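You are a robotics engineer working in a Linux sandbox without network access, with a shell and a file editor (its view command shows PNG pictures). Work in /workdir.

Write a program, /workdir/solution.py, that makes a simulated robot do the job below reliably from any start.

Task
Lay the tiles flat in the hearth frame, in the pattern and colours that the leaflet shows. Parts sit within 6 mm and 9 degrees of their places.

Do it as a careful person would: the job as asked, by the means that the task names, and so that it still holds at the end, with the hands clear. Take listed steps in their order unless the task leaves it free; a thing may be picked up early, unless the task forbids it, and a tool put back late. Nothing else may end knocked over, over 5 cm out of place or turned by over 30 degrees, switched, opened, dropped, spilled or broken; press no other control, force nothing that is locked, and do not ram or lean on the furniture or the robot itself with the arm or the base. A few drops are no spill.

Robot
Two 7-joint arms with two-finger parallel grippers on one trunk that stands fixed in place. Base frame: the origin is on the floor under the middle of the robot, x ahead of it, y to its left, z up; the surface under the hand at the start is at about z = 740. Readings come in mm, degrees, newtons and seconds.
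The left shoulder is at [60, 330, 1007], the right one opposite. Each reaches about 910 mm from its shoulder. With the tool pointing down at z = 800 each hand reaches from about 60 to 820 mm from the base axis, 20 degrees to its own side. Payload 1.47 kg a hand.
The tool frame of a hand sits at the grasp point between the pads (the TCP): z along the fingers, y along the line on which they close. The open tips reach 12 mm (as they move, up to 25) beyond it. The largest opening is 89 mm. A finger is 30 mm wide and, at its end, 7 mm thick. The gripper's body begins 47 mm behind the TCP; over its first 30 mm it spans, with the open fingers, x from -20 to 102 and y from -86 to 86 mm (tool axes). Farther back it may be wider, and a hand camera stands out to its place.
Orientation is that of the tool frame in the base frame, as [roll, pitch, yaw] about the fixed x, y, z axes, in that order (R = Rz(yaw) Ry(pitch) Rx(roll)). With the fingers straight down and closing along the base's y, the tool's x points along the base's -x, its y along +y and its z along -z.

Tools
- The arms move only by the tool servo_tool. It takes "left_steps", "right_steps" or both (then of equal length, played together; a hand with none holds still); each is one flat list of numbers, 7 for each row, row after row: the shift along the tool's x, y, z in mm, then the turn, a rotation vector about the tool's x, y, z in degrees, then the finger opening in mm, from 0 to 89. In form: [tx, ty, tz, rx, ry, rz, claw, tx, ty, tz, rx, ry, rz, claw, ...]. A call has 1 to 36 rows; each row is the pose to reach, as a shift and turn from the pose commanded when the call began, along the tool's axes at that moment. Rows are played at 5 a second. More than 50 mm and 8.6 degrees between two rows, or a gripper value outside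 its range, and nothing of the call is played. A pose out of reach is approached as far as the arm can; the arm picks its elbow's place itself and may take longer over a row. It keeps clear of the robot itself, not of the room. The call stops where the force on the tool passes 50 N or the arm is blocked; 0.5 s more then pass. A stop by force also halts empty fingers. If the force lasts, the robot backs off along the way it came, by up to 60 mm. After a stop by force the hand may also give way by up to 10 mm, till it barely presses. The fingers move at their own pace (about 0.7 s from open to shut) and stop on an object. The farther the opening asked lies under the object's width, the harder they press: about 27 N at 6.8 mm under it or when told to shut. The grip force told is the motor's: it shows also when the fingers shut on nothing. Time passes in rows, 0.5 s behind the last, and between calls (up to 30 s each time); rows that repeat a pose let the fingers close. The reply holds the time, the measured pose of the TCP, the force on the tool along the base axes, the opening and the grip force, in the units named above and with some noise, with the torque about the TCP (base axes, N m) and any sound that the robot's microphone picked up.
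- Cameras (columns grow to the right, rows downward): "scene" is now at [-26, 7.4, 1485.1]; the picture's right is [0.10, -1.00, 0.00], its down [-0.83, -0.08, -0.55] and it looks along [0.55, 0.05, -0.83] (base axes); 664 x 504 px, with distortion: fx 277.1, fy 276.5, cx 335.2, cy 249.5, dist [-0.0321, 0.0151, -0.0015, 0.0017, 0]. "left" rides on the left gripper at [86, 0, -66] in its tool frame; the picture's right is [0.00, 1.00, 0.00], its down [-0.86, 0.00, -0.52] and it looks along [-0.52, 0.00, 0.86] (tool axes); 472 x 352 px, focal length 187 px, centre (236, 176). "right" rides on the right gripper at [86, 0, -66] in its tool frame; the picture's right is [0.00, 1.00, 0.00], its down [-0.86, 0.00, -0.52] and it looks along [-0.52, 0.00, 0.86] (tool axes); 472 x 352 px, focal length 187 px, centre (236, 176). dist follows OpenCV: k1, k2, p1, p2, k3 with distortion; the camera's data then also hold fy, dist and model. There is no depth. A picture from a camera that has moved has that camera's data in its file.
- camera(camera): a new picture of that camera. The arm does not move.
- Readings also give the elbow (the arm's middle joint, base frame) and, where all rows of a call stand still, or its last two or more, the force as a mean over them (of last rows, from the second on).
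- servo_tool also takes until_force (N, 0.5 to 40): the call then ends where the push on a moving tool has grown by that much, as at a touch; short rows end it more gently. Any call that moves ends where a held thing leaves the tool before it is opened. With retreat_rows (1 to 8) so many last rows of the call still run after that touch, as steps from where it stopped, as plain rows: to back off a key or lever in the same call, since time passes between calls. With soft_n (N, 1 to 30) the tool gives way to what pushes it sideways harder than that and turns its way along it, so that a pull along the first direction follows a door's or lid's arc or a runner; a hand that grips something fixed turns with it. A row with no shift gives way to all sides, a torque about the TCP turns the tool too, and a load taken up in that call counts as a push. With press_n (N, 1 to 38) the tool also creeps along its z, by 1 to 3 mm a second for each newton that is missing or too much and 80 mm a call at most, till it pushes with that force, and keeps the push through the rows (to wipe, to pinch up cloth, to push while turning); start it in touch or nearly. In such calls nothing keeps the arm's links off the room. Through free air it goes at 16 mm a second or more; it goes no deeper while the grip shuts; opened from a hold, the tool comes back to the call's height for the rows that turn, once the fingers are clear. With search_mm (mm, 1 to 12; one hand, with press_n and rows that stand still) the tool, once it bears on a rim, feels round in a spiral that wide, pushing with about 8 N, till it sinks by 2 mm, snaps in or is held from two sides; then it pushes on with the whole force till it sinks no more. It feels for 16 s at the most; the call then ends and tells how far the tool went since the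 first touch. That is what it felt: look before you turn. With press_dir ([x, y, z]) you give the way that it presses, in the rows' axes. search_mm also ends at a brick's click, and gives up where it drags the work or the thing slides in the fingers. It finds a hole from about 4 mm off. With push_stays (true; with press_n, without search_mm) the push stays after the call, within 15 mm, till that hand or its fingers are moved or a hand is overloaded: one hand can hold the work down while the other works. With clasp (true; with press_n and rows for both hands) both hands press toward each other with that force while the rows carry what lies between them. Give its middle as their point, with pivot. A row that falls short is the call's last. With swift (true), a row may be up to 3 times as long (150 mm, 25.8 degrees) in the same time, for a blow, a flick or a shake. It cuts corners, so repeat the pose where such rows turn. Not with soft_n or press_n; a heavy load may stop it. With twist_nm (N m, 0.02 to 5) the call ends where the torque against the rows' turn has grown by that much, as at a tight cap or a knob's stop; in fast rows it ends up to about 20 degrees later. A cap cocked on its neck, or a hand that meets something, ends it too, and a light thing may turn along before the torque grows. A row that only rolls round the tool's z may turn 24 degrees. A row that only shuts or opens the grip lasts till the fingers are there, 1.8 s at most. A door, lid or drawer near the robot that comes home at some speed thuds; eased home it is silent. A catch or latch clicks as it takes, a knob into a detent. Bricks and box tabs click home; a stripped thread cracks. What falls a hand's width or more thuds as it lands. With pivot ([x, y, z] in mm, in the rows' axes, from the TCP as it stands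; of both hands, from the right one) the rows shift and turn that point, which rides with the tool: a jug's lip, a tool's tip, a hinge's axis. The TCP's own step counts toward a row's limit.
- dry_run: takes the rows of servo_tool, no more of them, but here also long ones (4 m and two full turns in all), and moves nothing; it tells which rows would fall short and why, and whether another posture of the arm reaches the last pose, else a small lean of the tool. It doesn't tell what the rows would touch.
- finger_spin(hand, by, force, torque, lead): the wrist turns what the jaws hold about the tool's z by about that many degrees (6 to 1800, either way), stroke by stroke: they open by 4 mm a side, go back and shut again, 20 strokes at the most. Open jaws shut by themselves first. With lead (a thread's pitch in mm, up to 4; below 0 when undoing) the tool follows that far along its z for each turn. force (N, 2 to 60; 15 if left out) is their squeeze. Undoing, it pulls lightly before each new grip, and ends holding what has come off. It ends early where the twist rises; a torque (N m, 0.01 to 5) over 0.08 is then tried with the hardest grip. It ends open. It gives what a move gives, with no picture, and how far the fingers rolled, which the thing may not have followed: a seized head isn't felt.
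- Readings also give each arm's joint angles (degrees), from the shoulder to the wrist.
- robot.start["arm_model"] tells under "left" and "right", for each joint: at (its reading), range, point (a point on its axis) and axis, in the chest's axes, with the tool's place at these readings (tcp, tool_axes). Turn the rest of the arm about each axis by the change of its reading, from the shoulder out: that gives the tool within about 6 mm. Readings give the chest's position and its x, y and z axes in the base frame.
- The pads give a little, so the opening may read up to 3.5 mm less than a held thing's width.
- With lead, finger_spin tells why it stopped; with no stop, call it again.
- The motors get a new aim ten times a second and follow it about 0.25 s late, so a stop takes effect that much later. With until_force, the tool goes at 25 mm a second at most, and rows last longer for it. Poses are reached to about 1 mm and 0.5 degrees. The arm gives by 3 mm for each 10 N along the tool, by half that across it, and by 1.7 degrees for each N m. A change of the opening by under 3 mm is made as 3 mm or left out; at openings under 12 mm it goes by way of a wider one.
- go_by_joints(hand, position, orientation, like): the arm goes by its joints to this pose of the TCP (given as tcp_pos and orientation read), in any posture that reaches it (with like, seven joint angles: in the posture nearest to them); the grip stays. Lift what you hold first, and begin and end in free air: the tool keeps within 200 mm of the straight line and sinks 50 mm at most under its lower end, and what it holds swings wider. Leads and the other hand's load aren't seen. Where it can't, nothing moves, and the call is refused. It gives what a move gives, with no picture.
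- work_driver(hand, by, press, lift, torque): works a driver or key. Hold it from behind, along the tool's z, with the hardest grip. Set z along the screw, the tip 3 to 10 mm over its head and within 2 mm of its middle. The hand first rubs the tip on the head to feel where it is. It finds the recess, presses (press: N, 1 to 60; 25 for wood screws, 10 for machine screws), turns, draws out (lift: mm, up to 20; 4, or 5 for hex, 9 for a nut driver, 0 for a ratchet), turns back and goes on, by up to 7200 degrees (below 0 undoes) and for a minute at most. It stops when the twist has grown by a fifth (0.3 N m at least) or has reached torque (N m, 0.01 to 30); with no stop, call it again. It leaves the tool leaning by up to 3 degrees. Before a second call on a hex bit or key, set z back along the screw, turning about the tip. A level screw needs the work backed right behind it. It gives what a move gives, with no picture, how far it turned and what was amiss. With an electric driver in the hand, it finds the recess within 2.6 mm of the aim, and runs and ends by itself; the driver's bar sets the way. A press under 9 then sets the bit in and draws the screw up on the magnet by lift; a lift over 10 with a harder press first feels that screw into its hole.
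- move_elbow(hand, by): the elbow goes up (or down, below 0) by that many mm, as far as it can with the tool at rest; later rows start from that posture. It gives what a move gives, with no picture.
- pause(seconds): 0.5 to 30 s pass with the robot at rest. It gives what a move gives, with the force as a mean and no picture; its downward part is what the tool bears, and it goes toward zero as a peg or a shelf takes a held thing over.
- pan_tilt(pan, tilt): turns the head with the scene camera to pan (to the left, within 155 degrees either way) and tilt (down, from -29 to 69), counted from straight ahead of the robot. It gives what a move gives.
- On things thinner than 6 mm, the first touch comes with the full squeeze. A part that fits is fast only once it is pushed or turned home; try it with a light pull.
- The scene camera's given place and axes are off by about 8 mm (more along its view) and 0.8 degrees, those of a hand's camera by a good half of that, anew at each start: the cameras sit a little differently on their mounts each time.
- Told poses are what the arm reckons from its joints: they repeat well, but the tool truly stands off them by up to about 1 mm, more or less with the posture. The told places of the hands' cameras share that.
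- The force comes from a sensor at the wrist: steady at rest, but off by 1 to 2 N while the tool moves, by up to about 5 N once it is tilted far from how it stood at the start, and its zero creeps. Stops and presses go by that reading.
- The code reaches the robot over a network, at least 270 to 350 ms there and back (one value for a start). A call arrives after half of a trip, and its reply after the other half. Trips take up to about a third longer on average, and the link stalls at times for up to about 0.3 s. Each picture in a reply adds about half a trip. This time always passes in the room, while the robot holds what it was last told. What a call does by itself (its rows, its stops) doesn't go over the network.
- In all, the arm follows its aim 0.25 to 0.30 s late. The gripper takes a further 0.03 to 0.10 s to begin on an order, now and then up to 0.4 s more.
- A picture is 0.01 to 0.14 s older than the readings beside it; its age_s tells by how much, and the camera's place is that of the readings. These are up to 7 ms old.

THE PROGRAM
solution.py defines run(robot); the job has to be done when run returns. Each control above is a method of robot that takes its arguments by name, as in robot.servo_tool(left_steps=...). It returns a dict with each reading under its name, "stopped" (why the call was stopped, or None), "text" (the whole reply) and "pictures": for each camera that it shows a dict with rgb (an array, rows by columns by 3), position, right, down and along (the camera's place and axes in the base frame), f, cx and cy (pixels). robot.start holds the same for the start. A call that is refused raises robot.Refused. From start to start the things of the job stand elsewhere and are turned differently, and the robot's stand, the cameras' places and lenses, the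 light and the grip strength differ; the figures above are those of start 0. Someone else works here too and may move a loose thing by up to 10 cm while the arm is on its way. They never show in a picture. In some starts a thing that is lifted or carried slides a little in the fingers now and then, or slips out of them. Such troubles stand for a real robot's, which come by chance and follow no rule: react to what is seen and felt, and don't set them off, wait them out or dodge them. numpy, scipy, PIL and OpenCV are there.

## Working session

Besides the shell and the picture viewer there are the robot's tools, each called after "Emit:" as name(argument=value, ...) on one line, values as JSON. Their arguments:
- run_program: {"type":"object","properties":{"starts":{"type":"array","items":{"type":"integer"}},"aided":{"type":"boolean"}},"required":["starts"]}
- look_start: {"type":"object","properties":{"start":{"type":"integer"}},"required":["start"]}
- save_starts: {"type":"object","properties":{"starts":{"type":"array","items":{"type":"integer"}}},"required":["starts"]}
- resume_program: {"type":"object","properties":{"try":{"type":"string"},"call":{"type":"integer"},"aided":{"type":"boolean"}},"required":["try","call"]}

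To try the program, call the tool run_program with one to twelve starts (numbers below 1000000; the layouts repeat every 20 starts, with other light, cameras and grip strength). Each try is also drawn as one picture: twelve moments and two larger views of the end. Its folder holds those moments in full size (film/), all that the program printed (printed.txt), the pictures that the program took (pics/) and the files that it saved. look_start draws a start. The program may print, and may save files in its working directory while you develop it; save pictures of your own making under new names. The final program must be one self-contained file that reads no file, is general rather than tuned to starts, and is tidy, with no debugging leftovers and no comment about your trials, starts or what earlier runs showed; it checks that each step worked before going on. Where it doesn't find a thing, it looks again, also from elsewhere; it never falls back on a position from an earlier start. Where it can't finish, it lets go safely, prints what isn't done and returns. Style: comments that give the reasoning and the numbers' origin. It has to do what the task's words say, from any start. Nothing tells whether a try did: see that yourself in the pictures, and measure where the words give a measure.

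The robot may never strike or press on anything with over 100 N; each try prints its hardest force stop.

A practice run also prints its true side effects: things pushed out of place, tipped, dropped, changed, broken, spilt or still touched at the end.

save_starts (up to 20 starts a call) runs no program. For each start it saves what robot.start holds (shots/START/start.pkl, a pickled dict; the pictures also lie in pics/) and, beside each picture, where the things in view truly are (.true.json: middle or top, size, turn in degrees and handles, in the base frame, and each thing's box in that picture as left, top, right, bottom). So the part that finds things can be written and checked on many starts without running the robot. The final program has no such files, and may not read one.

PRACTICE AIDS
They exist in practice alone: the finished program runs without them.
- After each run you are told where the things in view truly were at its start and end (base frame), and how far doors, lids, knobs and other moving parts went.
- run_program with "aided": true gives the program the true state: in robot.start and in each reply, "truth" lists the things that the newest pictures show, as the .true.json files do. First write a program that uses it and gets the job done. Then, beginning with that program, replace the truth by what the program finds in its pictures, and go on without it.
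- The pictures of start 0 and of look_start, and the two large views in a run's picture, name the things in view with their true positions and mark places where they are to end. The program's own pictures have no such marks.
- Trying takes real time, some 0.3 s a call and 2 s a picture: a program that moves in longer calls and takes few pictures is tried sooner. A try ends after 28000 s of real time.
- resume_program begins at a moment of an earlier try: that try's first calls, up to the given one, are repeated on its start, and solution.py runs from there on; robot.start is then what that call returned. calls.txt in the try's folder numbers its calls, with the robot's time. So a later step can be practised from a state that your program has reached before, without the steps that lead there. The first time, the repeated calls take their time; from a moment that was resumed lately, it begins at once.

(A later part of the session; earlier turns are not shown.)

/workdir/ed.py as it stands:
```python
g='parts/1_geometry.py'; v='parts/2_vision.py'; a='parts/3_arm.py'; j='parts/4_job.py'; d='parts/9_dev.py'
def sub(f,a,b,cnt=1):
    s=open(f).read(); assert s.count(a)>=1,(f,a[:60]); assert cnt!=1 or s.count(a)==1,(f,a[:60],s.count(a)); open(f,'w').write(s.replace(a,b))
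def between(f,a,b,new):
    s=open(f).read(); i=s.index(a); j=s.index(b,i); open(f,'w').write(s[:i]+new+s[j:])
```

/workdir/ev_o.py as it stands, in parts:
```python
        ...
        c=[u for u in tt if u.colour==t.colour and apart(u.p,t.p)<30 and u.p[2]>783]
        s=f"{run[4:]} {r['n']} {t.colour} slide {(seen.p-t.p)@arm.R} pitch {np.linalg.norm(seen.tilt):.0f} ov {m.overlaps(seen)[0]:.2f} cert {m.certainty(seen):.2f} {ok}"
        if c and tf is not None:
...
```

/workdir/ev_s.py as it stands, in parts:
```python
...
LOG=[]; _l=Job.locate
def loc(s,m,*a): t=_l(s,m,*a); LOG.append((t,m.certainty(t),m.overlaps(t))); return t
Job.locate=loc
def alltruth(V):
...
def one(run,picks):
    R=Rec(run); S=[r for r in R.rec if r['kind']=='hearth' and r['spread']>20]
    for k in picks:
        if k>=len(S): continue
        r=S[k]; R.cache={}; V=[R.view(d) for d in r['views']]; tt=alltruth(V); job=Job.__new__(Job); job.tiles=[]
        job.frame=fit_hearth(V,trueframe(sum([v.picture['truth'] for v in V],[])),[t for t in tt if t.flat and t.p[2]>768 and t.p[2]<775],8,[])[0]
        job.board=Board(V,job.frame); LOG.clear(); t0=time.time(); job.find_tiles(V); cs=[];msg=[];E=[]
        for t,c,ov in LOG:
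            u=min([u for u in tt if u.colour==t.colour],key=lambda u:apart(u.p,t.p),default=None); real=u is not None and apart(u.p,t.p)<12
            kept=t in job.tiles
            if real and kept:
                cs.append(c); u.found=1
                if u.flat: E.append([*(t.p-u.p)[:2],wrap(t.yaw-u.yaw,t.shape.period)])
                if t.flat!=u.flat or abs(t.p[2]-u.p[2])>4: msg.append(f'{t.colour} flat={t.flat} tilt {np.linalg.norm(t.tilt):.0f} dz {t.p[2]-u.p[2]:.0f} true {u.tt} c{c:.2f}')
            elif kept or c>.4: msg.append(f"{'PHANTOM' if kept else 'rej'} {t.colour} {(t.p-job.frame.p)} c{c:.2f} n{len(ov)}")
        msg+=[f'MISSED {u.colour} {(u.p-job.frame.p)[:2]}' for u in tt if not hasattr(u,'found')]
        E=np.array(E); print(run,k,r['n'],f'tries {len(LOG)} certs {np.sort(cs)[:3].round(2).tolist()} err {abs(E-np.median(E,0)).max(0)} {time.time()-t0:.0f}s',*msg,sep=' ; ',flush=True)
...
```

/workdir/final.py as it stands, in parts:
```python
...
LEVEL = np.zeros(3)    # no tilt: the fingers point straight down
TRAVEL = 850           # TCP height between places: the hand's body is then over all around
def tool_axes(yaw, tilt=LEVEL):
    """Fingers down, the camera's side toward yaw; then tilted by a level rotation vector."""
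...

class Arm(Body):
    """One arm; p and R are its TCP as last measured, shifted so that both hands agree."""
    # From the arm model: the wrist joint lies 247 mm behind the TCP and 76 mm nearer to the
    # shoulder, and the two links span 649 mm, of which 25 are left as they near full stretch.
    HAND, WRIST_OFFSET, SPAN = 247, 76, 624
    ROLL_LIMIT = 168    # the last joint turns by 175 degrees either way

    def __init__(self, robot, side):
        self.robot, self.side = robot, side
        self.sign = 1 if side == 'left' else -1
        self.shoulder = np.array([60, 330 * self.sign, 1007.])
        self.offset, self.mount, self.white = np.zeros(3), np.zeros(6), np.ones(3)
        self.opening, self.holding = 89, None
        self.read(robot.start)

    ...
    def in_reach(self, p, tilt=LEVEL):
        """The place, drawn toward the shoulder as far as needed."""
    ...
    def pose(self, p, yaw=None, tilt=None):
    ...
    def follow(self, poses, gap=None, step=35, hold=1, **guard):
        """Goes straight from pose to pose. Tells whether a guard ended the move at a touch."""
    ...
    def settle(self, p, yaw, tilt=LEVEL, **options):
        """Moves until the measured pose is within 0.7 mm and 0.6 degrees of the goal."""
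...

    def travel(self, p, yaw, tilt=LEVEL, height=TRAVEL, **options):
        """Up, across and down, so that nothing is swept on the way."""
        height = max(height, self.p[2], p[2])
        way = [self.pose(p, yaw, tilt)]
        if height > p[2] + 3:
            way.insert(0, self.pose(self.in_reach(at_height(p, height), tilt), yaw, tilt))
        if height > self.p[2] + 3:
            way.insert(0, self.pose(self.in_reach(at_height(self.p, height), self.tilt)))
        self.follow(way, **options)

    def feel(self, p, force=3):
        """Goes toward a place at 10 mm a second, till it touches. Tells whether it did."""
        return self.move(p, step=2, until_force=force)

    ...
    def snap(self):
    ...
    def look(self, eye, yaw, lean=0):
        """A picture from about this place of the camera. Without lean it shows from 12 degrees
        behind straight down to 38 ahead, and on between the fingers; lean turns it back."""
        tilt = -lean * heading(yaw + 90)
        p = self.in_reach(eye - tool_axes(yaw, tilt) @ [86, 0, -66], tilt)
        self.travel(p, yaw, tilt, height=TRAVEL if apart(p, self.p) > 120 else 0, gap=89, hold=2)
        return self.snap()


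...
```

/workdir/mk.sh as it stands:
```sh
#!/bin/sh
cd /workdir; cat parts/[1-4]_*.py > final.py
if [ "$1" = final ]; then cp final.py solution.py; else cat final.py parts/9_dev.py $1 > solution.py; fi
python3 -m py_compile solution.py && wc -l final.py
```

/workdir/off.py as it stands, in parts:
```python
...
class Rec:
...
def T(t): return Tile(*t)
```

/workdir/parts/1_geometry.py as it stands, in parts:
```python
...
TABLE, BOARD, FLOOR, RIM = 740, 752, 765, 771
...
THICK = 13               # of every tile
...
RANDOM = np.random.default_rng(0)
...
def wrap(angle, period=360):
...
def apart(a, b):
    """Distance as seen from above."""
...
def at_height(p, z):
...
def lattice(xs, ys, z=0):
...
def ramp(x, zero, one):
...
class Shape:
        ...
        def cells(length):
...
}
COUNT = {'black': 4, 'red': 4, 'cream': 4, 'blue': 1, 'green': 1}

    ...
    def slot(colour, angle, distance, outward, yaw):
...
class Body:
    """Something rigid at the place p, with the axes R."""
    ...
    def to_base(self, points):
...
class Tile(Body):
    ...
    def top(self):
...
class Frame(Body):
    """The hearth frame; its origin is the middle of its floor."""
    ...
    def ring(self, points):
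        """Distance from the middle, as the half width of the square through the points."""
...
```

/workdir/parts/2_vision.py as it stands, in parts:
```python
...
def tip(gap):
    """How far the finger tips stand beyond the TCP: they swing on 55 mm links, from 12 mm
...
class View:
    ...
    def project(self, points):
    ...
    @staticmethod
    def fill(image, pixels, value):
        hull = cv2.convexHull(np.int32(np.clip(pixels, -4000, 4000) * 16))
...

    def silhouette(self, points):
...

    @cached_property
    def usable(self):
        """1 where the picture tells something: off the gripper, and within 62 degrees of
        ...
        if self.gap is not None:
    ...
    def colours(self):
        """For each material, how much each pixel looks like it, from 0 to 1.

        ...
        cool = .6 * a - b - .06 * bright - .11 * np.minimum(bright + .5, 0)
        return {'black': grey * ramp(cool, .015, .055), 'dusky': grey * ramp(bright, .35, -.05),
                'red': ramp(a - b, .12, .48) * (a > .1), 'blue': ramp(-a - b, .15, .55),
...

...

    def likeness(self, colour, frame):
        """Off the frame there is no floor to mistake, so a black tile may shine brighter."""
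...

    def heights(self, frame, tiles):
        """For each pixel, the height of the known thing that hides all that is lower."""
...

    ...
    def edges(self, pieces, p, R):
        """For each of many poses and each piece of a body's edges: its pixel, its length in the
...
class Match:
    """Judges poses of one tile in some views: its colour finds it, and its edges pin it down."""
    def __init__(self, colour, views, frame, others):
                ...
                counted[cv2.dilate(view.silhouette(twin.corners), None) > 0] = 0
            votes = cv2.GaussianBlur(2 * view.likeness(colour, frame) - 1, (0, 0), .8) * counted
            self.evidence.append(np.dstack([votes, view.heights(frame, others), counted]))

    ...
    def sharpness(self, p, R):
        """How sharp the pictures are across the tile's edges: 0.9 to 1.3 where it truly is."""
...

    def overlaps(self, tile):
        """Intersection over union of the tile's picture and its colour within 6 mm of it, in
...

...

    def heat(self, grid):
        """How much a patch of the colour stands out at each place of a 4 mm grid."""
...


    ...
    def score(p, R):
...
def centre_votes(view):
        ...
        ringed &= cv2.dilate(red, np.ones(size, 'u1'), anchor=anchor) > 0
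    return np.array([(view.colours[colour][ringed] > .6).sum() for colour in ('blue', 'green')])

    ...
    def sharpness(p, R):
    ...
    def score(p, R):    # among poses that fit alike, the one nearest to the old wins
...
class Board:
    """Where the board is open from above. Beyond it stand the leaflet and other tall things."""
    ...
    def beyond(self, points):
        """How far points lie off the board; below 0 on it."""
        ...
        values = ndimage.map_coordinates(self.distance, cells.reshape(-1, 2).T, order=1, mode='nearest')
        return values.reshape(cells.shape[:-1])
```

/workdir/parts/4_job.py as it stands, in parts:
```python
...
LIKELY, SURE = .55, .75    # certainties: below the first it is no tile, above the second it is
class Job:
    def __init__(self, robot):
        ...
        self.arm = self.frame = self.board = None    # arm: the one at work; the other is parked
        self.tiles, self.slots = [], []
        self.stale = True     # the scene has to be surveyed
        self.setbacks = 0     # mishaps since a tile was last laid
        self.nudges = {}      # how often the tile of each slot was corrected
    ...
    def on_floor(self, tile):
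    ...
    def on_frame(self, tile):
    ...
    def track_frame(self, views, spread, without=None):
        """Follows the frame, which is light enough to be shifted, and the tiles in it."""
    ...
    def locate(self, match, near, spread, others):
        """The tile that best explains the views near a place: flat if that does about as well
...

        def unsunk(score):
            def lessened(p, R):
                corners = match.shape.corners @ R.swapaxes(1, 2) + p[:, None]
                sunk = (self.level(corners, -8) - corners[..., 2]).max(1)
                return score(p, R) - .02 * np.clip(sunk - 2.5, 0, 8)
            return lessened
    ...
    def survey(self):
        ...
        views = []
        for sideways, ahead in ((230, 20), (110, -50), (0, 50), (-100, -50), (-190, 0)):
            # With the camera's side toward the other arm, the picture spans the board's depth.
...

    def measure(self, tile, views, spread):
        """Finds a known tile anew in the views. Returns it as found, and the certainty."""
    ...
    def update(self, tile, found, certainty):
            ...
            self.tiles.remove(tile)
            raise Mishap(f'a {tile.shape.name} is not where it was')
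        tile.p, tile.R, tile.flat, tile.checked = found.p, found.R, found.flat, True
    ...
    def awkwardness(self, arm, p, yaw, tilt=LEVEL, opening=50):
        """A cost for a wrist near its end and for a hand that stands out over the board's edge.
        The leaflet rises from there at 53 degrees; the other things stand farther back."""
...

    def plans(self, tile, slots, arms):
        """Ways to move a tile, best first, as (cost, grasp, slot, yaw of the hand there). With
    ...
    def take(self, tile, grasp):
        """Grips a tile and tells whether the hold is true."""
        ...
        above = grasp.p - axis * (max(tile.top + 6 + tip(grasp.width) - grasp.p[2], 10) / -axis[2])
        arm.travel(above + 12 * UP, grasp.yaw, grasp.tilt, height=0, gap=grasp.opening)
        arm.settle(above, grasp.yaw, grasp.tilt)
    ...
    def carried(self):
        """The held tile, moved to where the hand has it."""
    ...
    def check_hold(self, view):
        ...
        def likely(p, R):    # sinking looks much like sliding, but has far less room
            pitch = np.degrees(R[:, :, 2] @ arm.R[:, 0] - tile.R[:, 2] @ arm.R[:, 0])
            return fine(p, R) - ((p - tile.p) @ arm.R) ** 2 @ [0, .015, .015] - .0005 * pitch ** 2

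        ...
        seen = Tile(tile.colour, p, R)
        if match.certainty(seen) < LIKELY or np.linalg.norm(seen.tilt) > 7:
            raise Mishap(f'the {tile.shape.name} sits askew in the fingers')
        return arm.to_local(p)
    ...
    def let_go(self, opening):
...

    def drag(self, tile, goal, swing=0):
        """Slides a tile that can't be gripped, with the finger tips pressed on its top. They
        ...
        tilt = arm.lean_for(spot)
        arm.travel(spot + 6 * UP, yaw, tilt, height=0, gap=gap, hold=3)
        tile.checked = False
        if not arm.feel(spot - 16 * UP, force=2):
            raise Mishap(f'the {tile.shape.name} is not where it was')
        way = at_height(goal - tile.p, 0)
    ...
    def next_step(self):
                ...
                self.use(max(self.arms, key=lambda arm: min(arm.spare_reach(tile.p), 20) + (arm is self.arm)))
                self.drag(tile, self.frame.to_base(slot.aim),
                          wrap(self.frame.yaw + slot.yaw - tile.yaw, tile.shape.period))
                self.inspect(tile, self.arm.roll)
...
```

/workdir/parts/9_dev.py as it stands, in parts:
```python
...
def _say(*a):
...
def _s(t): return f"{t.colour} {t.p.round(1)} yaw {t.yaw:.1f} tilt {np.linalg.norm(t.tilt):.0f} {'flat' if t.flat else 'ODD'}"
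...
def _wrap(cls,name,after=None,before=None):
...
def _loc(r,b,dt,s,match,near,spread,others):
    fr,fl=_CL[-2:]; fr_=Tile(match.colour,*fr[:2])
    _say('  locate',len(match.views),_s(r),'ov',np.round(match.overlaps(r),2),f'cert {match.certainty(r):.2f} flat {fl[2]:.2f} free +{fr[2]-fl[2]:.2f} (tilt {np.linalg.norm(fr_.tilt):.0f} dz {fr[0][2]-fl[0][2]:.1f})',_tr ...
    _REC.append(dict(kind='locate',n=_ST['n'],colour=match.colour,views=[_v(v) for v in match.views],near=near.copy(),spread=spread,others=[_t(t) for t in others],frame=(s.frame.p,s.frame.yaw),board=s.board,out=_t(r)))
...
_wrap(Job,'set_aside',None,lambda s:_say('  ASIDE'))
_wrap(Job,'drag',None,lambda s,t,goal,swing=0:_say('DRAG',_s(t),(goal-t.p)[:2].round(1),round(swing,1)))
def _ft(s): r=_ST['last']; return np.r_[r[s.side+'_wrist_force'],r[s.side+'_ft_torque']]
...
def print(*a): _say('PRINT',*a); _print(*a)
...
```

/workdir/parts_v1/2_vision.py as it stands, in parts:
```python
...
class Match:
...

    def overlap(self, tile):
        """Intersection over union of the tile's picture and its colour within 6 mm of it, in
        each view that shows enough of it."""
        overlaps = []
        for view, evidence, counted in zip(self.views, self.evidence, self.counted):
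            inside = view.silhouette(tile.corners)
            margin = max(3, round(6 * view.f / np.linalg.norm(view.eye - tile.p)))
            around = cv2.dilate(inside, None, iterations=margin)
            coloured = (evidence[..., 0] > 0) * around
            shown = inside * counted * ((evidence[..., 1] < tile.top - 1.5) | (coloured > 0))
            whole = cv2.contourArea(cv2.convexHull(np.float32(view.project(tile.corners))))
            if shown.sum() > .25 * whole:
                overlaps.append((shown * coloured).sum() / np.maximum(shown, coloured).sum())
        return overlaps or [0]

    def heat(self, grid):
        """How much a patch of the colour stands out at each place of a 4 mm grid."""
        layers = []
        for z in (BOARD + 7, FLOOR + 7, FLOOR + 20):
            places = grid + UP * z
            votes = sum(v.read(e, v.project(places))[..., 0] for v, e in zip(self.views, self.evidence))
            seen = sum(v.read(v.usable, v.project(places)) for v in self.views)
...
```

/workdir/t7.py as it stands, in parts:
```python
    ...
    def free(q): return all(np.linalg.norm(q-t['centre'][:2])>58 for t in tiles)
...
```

View /workdir/v/c.png

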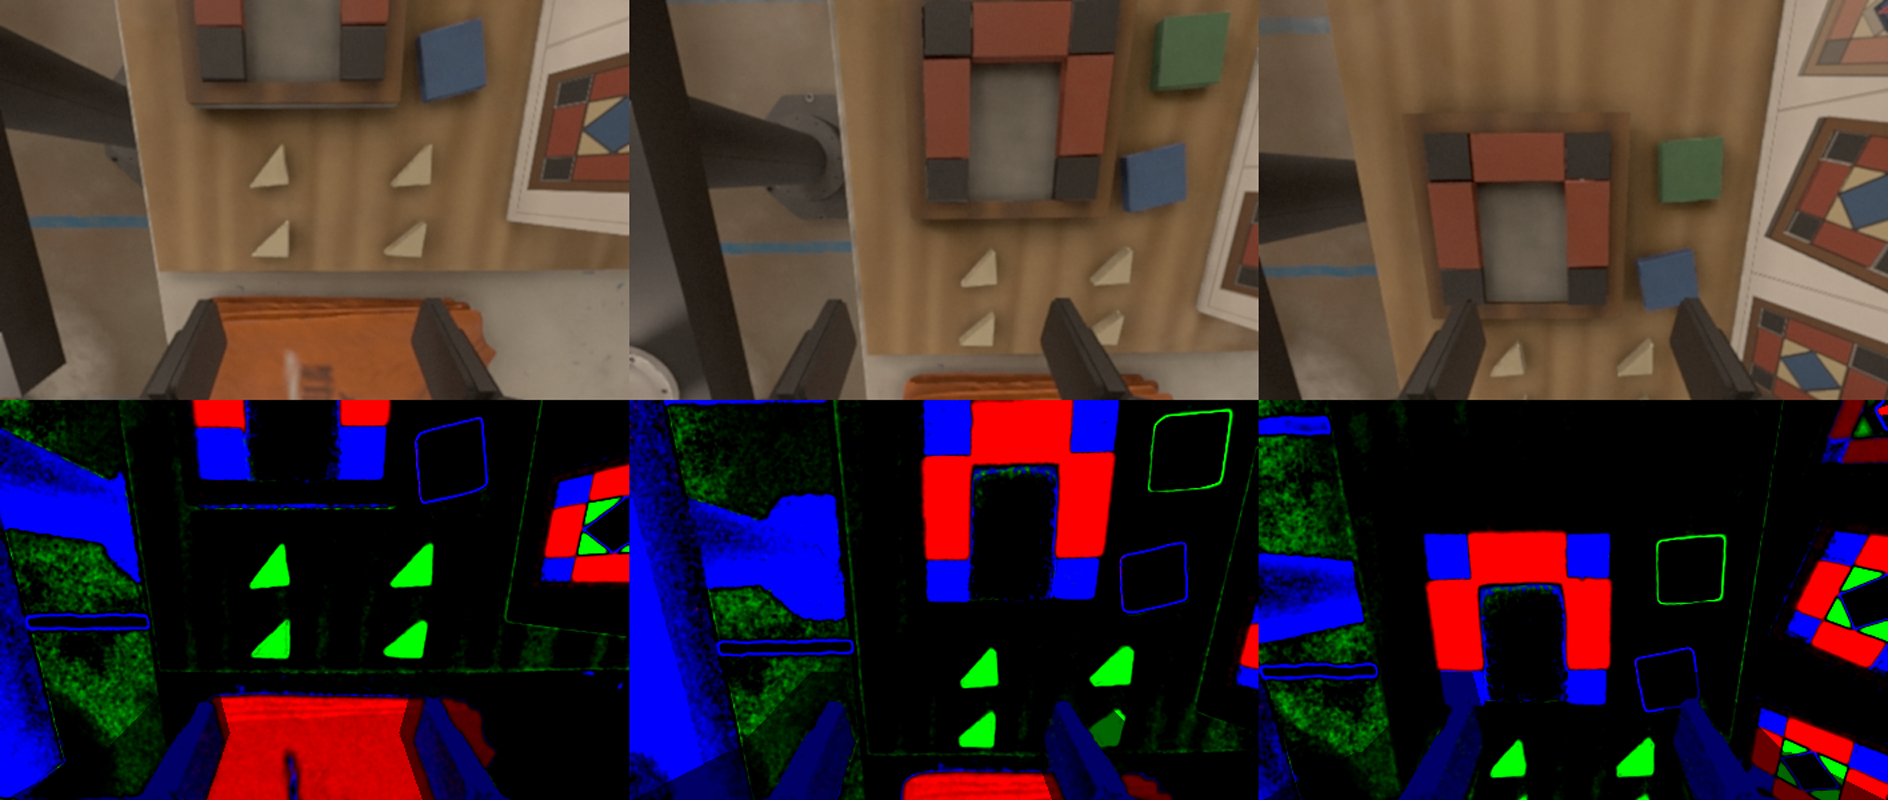

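```bash
cd /workdir && cat > p4.py <<'E'
from ed import *
between(v,"    def likeness(self","    def heights(self","")
sub(v,"view.likeness(colour, frame)","view.colours[colour]")
between(v,"        return {'black': grey","    @cached_property\n    def gradients",'''        return {'black': grey * ramp(cool, .015, .055), 'cream': cream * ramp(bright, -1.1, -.7),
                'red': ramp(a - b, .12, .48) * (a > .1), 'blue': ramp(-a - b, .15, .55),
                'green': ramp(b - a, .2, .55), 'grey': grey, 'wood': wood}

''')
sub(v,'''        return values.reshape(cells.shape[:-1])
''','''        return values.reshape(cells.shape[:-1])

    def headroom(self, points):
        """How far points are over all that stands round the board. The leaflet rises from its
        edge at 53 degrees, to 240 mm; the other things stand farther back."""
        return points[..., 2] - BOARD - np.clip(1.3 * self.beyond(points) + 15, 0, 255)
''')
sub(g,"COUNT = {'black': 4, 'red': 4, 'cream': 4, 'blue': 1, 'green': 1}","COUNT = {'red': 4, 'cream': 4, 'blue': 1, 'green': 1, 'black': 4}")

sub(a,'''class Arm(Body):''','''def hand_outline(gap):
    """The hand's outermost points in the tool frame: camera, knuckles and finger tips."""
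    half = [(102, 25, -47), (0, gap / 2 + 42, -47), (15, gap / 2 + 10, tip(gap)), (-15, gap / 2 + 10, tip(gap))]
    return np.array([(x, side * y, z) for x, y, z in half for side in (1, -1)])


class Arm(Body):''')
sub(a,"        self.opening, self.holding = 89, None\n","        self.opening, self.holding, self.board = 89, None, None\n")
between(a,"    def travel(self","    def feel(",'''    def safe_height(self, poses):
        """The TCP's height that keeps the open hand off the board's surroundings in these poses."""
        if self.board is None:    # until the board is mapped the hand stays over the frame
            return 0
        return max(q[2] - self.board.headroom(
            Body(q[:3], tool_axes(q[3], q[4:])).to_base(hand_outline(89))).min() for q in poses)

    def travel(self, p, yaw, tilt=LEVEL, height=0, **options):
        """Up, across and down, so that nothing is swept on the way."""
        way = [self.pose(p, yaw, tilt)]
        height = max(height, self.p[2], p[2], self.safe_height(np.linspace(self.pose(self.p), way[0], 25)))
        if height > p[2] + 3:
            way.insert(0, self.pose(self.in_reach(at_height(p, height), tilt), yaw, tilt))
        if height > self.p[2] + 3:
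            way.insert(0, self.pose(self.in_reach(at_height(self.p, height), self.tilt)))
        self.follow(way, **options)

''')
between(a,"        p = self.in_reach(eye - tool_axes","        return self.snap()",'''        p = eye - tool_axes(yaw, tilt) @ [86, 0, -66]
        for _ in range(3):
            p[2] = max(p[2], self.safe_height([self.pose(p, yaw, tilt)]))
            p = self.in_reach(p, tilt)
        self.travel(p, yaw, tilt, height=TRAVEL * (apart(p, self.p) > 120), gap=89, hold=2)
''')
sub(j,"grasp.tilt, height=0, gap","grasp.tilt, gap")
sub(j,"yaw, tilt, height=0, gap=gap","yaw, tilt, gap=gap")
between(j,"        for sideways, ahead in ((230","    def measure(",'''        for step in range(7):
            # With the camera's side toward the other arm, the picture spans the board's depth.
            eye = self.frame.p + [(0, 50, -50)[step % 3], (250 - 80 * step) * arm.sign, 0]
            eye += RANDOM.uniform(-25, 25, 3) * min(self.setbacks, 1)
            views.append(arm.look(at_height(eye, 1010), -90 * arm.sign, lean=18))
        for spread in (120, 8):
            self.track_frame(views, spread)
        self.board = self.arms[0].board = self.arms[1].board = Board(views, self.frame)
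        self.find_tiles(views)
        self.stale = False

    def find_tiles(self, views):
        """Keeps the tiles that lie as they did, and searches for the rest: first for sure ones
        anywhere, then for likely ones on the board."""
        known, self.tiles = self.tiles, []
        for tile in (tile for tile in known if tile.flat):
            match = Match(tile.colour, views, self.frame, [other for other in known if other is not tile])
            if match.certainty(tile) > SURE or self.on_floor(tile) and match.overlap(tile) > .75:
                tile.checked = tile.checked and not self.on_frame(tile)
                self.tiles.append(tile)
        grid = self.board.grid
        for (least, margin), (colour, count) in product(((SURE, 70), (LIKELY, 20)), COUNT.items()):
            unsearched = ramp(self.board.beyond(grid), margin, 0)
            for _ in range(count + 4):
                if sum(tile.colour == colour for tile in self.tiles) == count:
                    break
                match = Match(colour, views, self.frame, self.tiles)
                heat = match.heat(grid) * unsearched
                if heat.max() < .12:
                    break
                near = at_height(grid[np.unravel_index(heat.argmax(), heat.shape)], FLOOR)
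                tile = self.locate(match, near, max(8, match.shape.radius / 2), self.tiles)
                if match.certainty(tile) > least:
                    self.tiles.append(tile)
                unsearched *= np.minimum(apart(grid, near), apart(grid, tile.p)) > 16

''')
between(v,"    def overlaps(self","    def heat(",'''    def overlap(self, tile):
        """Intersection over union of the tile's picture and its colour within 6 mm of it: the
        lower quartile of the views that show enough of it. Of several, at least two have to."""
        overlaps = []
        for view, evidence in zip(self.views, self.evidence):
            votes, heights, counted = np.moveaxis(evidence, 2, 0)
            inside = view.silhouette(tile.corners)
            margin = max(3, round(6 * view.f / np.linalg.norm(view.eye - tile.p)))
            coloured = (votes > 0) * cv2.dilate(inside, None, iterations=margin)
            shown = inside * counted * ((heights < tile.top - 1.5) | (coloured > 0))
            whole = cv2.contourArea(cv2.convexHull(np.float32(view.project(tile.corners))))
            if shown.sum() > .25 * whole:
                overlaps.append((shown * coloured).sum() / np.maximum(shown, coloured).sum())
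        return np.percentile(overlaps, 25) if len(overlaps) >= min(len(self.views), 2) else 0

    def certainty(self, tile):
        """About 1 for a true tile. A print on the leaflet fits only some of the views, and a
        shadow has no edges."""
        return self.overlap(tile) * self.sharpness(tile.p[None], tile.R[None])[0]

''')
sub(j,'''        def unsunk(score):
''','''        def supported(score):    # a tile neither sinks in nor floats by more than one under it
''')
sub(j,"unsunk(","supported(",2)
sub(j,"return score(p, R) - .02 * np.clip(sunk - 2.5, 0, 8)","return score(p, R) - .02 * (np.clip(sunk - 2.5, 0, 8) + np.maximum(-sunk - THICK - 3, 0))")
sub(j,"f'a {tile.shape.name} is not where it was'","f'the {tile.shape.name} is not where it was'")
between(j,'        """A cost for a wrist near','    def plans(','''        """A cost for a wrist near its end and for a hand that stands out over the board's edge."""
        body = Body(p, tool_axes(yaw, tilt)).to_base(hand_outline(opening)[:4])
        twist = abs(arm.twist(p, yaw))
        return (15 * max(0, -self.board.headroom(body).min()) + .3 * max(0, self.board.beyond(body).max())
                + max(0, twist - 140) + 15 * max(0, twist - arm.ROLL_LIMIT + 3))

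''')
sub(j,"((p - tile.p) @ arm.R) ** 2 @ [0, .015, .015]","((p - tile.p) @ arm.R) ** 2 @ [.0006, .015, .015]")
sub(j,'''        if match.certainty(seen) < LIKELY or np.linalg.norm(seen.tilt) > 7:
''','''        # Seen at a slant, gloss can bleach half of the tile's top.
        if match.certainty(seen) < LIKELY / 2 or match.sharpness(p[None], R[None])[0] < .75 \\
                or np.linalg.norm(seen.tilt) > 8:
''')
sub(j,'''    def drag(self, tile, goal, swing=0):''','''    def slide(self, tile, goal, swing):
        """Shifts and turns a tile where it lies: in the fingers, if there is room for them."""
        arm = self.arm
        grasps = [grasp for grasp in self.grasps(tile, [arm]) if grasp.true]
        if not grasps:
            return self.drag(tile, goal, swing)
        grasp = min(grasps, key=lambda grasp: grasp.cost + .3 * abs(wrap(grasp.yaw - arm.roll)))
        self.take(tile, grasp)
        arm.settle(at_height(goal, arm.p[2] + .8), grasp.yaw + swing, step=2)
        self.carried().flat = True
        self.let_go(grasp.width + 8)

    def drag(self, tile, goal, swing=0):''')
sub(j,'''                self.drag(tile, self.frame.to_base(slot.aim),
                          wrap(''','''                self.slide(tile, self.frame.to_base(slot.aim),
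                           wrap(''')
sub(j,"        self.tiles, self.slots = [], []\n","        self.tiles, self.slots = [], []\n        self.hold = None      # the held tile's pose in the tool frame\n")
sub(d,"'ov',np.round(match.overlaps(r),2),","f'ov {match.overlap(r):.2f}',")
sub(d,"_wrap(Job,'drag'","_wrap(Job,'slide',None,lambda s,t,goal,swing=0:_say('SLIDE',_s(t),(goal-t.p)[:2].round(1),round(swing,1)))\n_wrap(Job,'drag'")
sub('ev_s.py',"m.overlaps(t)","m.overlap(t)")
sub('ev_s.py',"n{len(ov)}","ov{ov:.2f}")
sub('ev_o.py',"m.overlaps(seen)[0]","m.overlap(seen)")
E
python3 p4.py; ./mk.sh; grep -n "travel(" parts/*.py; export OMP_NUM_THREADS=1 OPENBLAS_NUM_THREADS=1; (python3 ev_s.py 0,5 011_start0 011_start6 > v/a.txt &  python3 ev_s.py 0,5 011_start7 011_start12 > v/b.txt; wait); cat v/a.txt v/b.txt
```

```text
1478 final.py
parts/3_arm.py:125:    def travel(self, p, yaw, tilt=LEVEL, height=0, **options):
parts/3_arm.py:153:            self.travel(place, yaw)
parts/3_arm.py:167:        self.travel(p, yaw, tilt, height=TRAVEL * (apart(p, self.p) > 120), gap=89, hold=2)
parts/4_job.py:70:            arm.travel(spot + 22 * UP, yaw, gap=0, hold=3)
parts/4_job.py:362:        arm.travel(above + 12 * UP, grasp.yaw, grasp.tilt, gap=grasp.opening)
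parts/4_job.py:412:        arm.travel(tcp(self.frame.to_base(way[0]), height), yaw, height=height, step=30, hold=2)
parts/4_job.py:459:        arm.travel(p + 12 * UP, yaw, tilt, height=max(height, p[2] + 40), step=25, hold=2)
parts/4_job.py:493:        arm.travel(spot + 6 * UP, yaw, tilt, gap=gap, hold=3)
011_start0 ; 0 ; 55 ; tries 14 certs [0.79, 0.83, 0.83] err [1.6 0.6 1.2] 12s ; red flat=True tilt 0 dz 2 true 14 c0.79
011_start0 ; 5 ; 393 ; tries 32 certs [0.71, 0.75, 0.84] err [1.9 1.1 1. ] 25s ; rej black [60.4 60.8  6.5] c0.71 ov0.71 ; rej black [-61.5 -61.7   6.5] c0.75 ov0.77 ; rej black [-61.6 -61.7   6.5] c0.74 ov0.77 ; rej black [ 255.  -157.2   19.5] c0.41 ov0.57 ; MISSED cream [ 125.  -240.9]
011_start6 ; 0 ; 55 ; tries 14 certs [0.93, 0.95, 0.98] err [1.4 1.3 0.9] 14s
011_start6 ; 5 ; 335 ; tries 14 certs [0.87, 0.89, 0.94] err [1.2 1.4 0.9] 14s
011_start7 ; 0 ; 55 ; tries 14 certs [0.95, 1.0, 1.04] err [2.3 1.6 0.9] 12s ; cream flat=False tilt 9 dz 7 true 0 c1.43
011_start7 ; 5 ; 297 ; tries 14 certs [0.95, 0.99, 0.99] err [2.4 1.6 0.6] 13s
011_start12 ; 0 ; 55 ; tries 31 certs [0.69, 0.82, 0.83] err [0.8 0.5 1.3] 25s ; rej black [-133.  -117.2   -6.5] c0.70 ov0.64 ; rej black [-133.  -117.2   -6.5] c0.69 ov0.63 ; rej black [-133.1 -117.2   -6.5] c0.69 ov0.63 ; MISSED cream [ 127.4 -238.4]
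011_start12 ; 5 ; 411 ; tries 32 certs [0.72, 0.75, 0.81] err [1.2 0.8 2.3] 26s ; rej black [61.4 61.2  6.5] c0.75 ov0.74 ; rej black [-59.4  61.8   6.5] c0.72 ov0.77 ; rej black [61.4 61.4  6.5] c0.75 ov0.73 ; rej black [-59.4  61.5   6.5] c0.70 ov0.77 ; rej black [-59.4  61.8   6.5] c0.72 ov0.77 ; MISSED cream [ 126.3 -239.7]
```

```bash
cd /workdir && cat > ev_l.py <<'E'
# close looks against truth
from off import *
from lab import trueframe,truetiles
from ev_s import alltruth
import sys,time,final
np.set_printoptions(precision=1,suppress=True)
CL=[]; _c=final.climb
def climb(*a,**k): r=_c(*a,**k); CL.append(r); return r
final.climb=climb
def board(r):
    b=Board.__new__(Board); steps=np.arange(-400,401,4); b.grid=lattice(steps,steps)+r['board'][0]+[400,400,0]; b.distance=np.float64(r['board'][1]); return b
if __name__=='__main__':
 for run in sys.argv[1:]:
    R=Rec(run); G={}; cnt={}
    for r in R.rec:
        if r['kind']!='locate' or len(r['views'])>4: continue
        key=(r['colour'],tuple((r['near'][:2]/25).round()),len(r['views'])); cnt[key]=cnt.get(key,0)+1
        if cnt[key]>2: continue
        if len(R.cache)>8: R.cache={}
        V=[R.view(d) for d in r['views']]; tt=alltruth(V); job=Job.__new__(Job); job.frame=Frame(*r['frame']); job.board=board(r); O=[T(t) for t in r['others']]
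        m=Match(r['colour'],V,job.frame,O); t=job.locate(m,r['near'],r['spread'],O); c=m.certainty(t); fr,fl=CL[-2:]; free=Tile(t.colour,*fr[:2])
        u=min([u for u in tt if u.colour==t.colour],key=lambda u:apart(u.p,r['near']),default=None)
        s=f"  {r['n']} {len(V)}v {t.colour} flat={t.flat} c{c:.2f} ov{m.overlap(t):.2f} free+{fr[2]-fl[2]:.2f} tilt {np.linalg.norm(free.tilt):.0f} dz {free.p[2]-fl[0][2]:.0f}"
        if u is None or apart(u.p,r['near'])>25: print(s,'ABSENT'); continue
        if t.flat!=u.flat or not u.flat or c<.75 or apart(u.p,t.p)>3.5: print(s,'true',u.tt,t.p-u.p,round(wrap(t.yaw-u.yaw,t.shape.period)))
        if u.flat and t.flat: G.setdefault((t.colour,job.frame.ring(t.p)<83),[]).append([*(t.p-u.p)[:2],wrap(t.yaw-u.yaw,t.shape.period),c*10,(fr[2]-fl[2])*100])
    for k,x in sorted(G.items()): x=np.array(x); print(run,k[0],'in' if k[1] else 'out',len(x),'mean',x.mean(0)[:3],'std',x.std(0)[:3],'cert',x[:,3].min().round(1),'free+',x[:,4].max().round(),flush=True)
E
export OMP_NUM_THREADS=1 OPENBLAS_NUM_THREADS=1; (python3 ev_l.py 011_start0 011_start6 > v/a.txt &  python3 ev_l.py 011_start7 011_start12 > v/b.txt; wait); cat v/a.txt v/b.txt
```

```text
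  407 2v red flat=True c0.59 ov0.70 free+0.00 tilt 1 dz 1 true 0 [ 0.5 -0.3  0. ] 0
  411 4v red flat=True c0.85 ov0.89 free+0.03 tilt 4 dz 0 true 0 [ -0.1 -26.4   0. ] 5
  484 2v cream flat=False c1.25 ov0.92 free+0.14 tilt 18 dz 5 true 0 [-0.5  0.8  5.2] 0
  502 2v cream flat=False c1.25 ov0.91 free+0.10 tilt 15 dz 4 true 0 [-0.4  0.4  4.1] 0
  710 2v cream flat=True c1.34 ov0.86 free+0.00 tilt 1 dz 0 true 0 [1.9 3.1 0. ] 0
  1156 2v cream flat=False c1.03 ov0.87 free+0.58 tilt 89 dz 7 true 90 [  0.5 -10.6   7.1] -150
  1160 4v cream flat=False c1.13 ov0.90 free+0.72 tilt 87 dz 6 true 90 [-12.8 -12.   -7.2] 31
  1206 2v black flat=False c0.38 ov0.54 free+0.21 tilt 52 dz 1 ABSENT
  1210 4v black flat=False c0.33 ov0.48 free+0.31 tilt 66 dz -2 ABSENT
011_start0 black out 7 mean [ 0.9  1.4 -0.1] std [0.5 0.6 0.3] cert 8.3 free+ 2.0
011_start0 black in 16 mean [ 0.7  1.6 -0.2] std [0.7 0.5 0.5] cert 8.4 free+ 6.0
011_start0 cream out 21 mean [ 0.8  1.1 -0.1] std [1.1 0.5 0.2] cert 10.9 free+ 9.0
011_start0 cream in 14 mean [ 0.6  2.1 -0.2] std [1.1 1.  0.4] cert 11.1 free+ 10.0
011_start0 red out 6 mean [ 0.4 -3.8  1. ] std [ 0.4 10.1  1.6] cert 5.9 free+ 3.0
011_start0 red in 15 mean [ 0.6  1.6 -0. ] std [0.7 0.4 0.3] cert 12.3 free+ 4.0
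011_start6 black out 7 mean [1.3 0.6 0.1] std [0.4 0.5 0.2] cert 10.3 free+ 2.0
011_start6 black in 11 mean [0.5 1.  0. ] std [0.4 0.6 0.4] cert 9.4 free+ 7.0
  364 2v black flat=False c0.00 ov0.00 free+0.30 tilt 55 dz 2 ABSENT
  368 4v black flat=False c0.00 ov0.00 free+0.27 tilt 52 dz 3 ABSENT
  442 2v black flat=False c0.00 ov0.00 free+0.36 tilt 88 dz 2 ABSENT
  446 4v black flat=False c0.00 ov0.00 free+0.35 tilt 84 dz 3 ABSENT
011_start7 black out 7 mean [-0.5 -1.   0. ] std [0.6 0.5 0.3] cert 10.4 free+ 4.0
011_start7 black in 12 mean [-0.4 -1.   0.1] std [0.6 0.3 0.1] cert 8.7 free+ 7.0
  343 2v red flat=False c0.44 ov0.53 free+0.11 tilt 14 dz -4 true 14 [-0.2 -2.1 -0.5] 0
  347 4v red flat=False c0.47 ov0.67 free+0.10 tilt 38 dz -1 true 14 [  1.3 -10.    2.1] 31
  561 2v red flat=False c0.74 ov0.80 free+0.35 tilt 53 dz -1 true 57 [-0.1 -5.6  8.5] 8
  565 4v red flat=False c0.59 ov0.70 free+0.11 tilt 24 dz -5 true 57 [ 1.7  4.2 -8.1] 8
  717 2v black flat=False c0.33 ov0.58 free+0.27 tilt 89 dz 11 ABSENT
  721 4v black flat=False c0.32 ov0.59 free+0.18 tilt 83 dz 12 ABSENT
011_start12 black out 5 mean [-0.4 -1.4 -0.1] std [0.9 0.7 0.3] cert 8.8 free+ 4.0
011_start12 black in 16 mean [-0.5 -1.4  0.1] std [0.7 0.7 0.6] cert 9.0 free+ 4.0
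011_start12 red out 5 mean [-0.4 -1.4  0.4] std [0.4 0.7 0.1] cert 10.4 free+ 1.0
011_start12 red in 11 mean [-0.6 -0.9  0. ] std [0.5 0.6 0.3] cert 12.2 free+ 6.0
```

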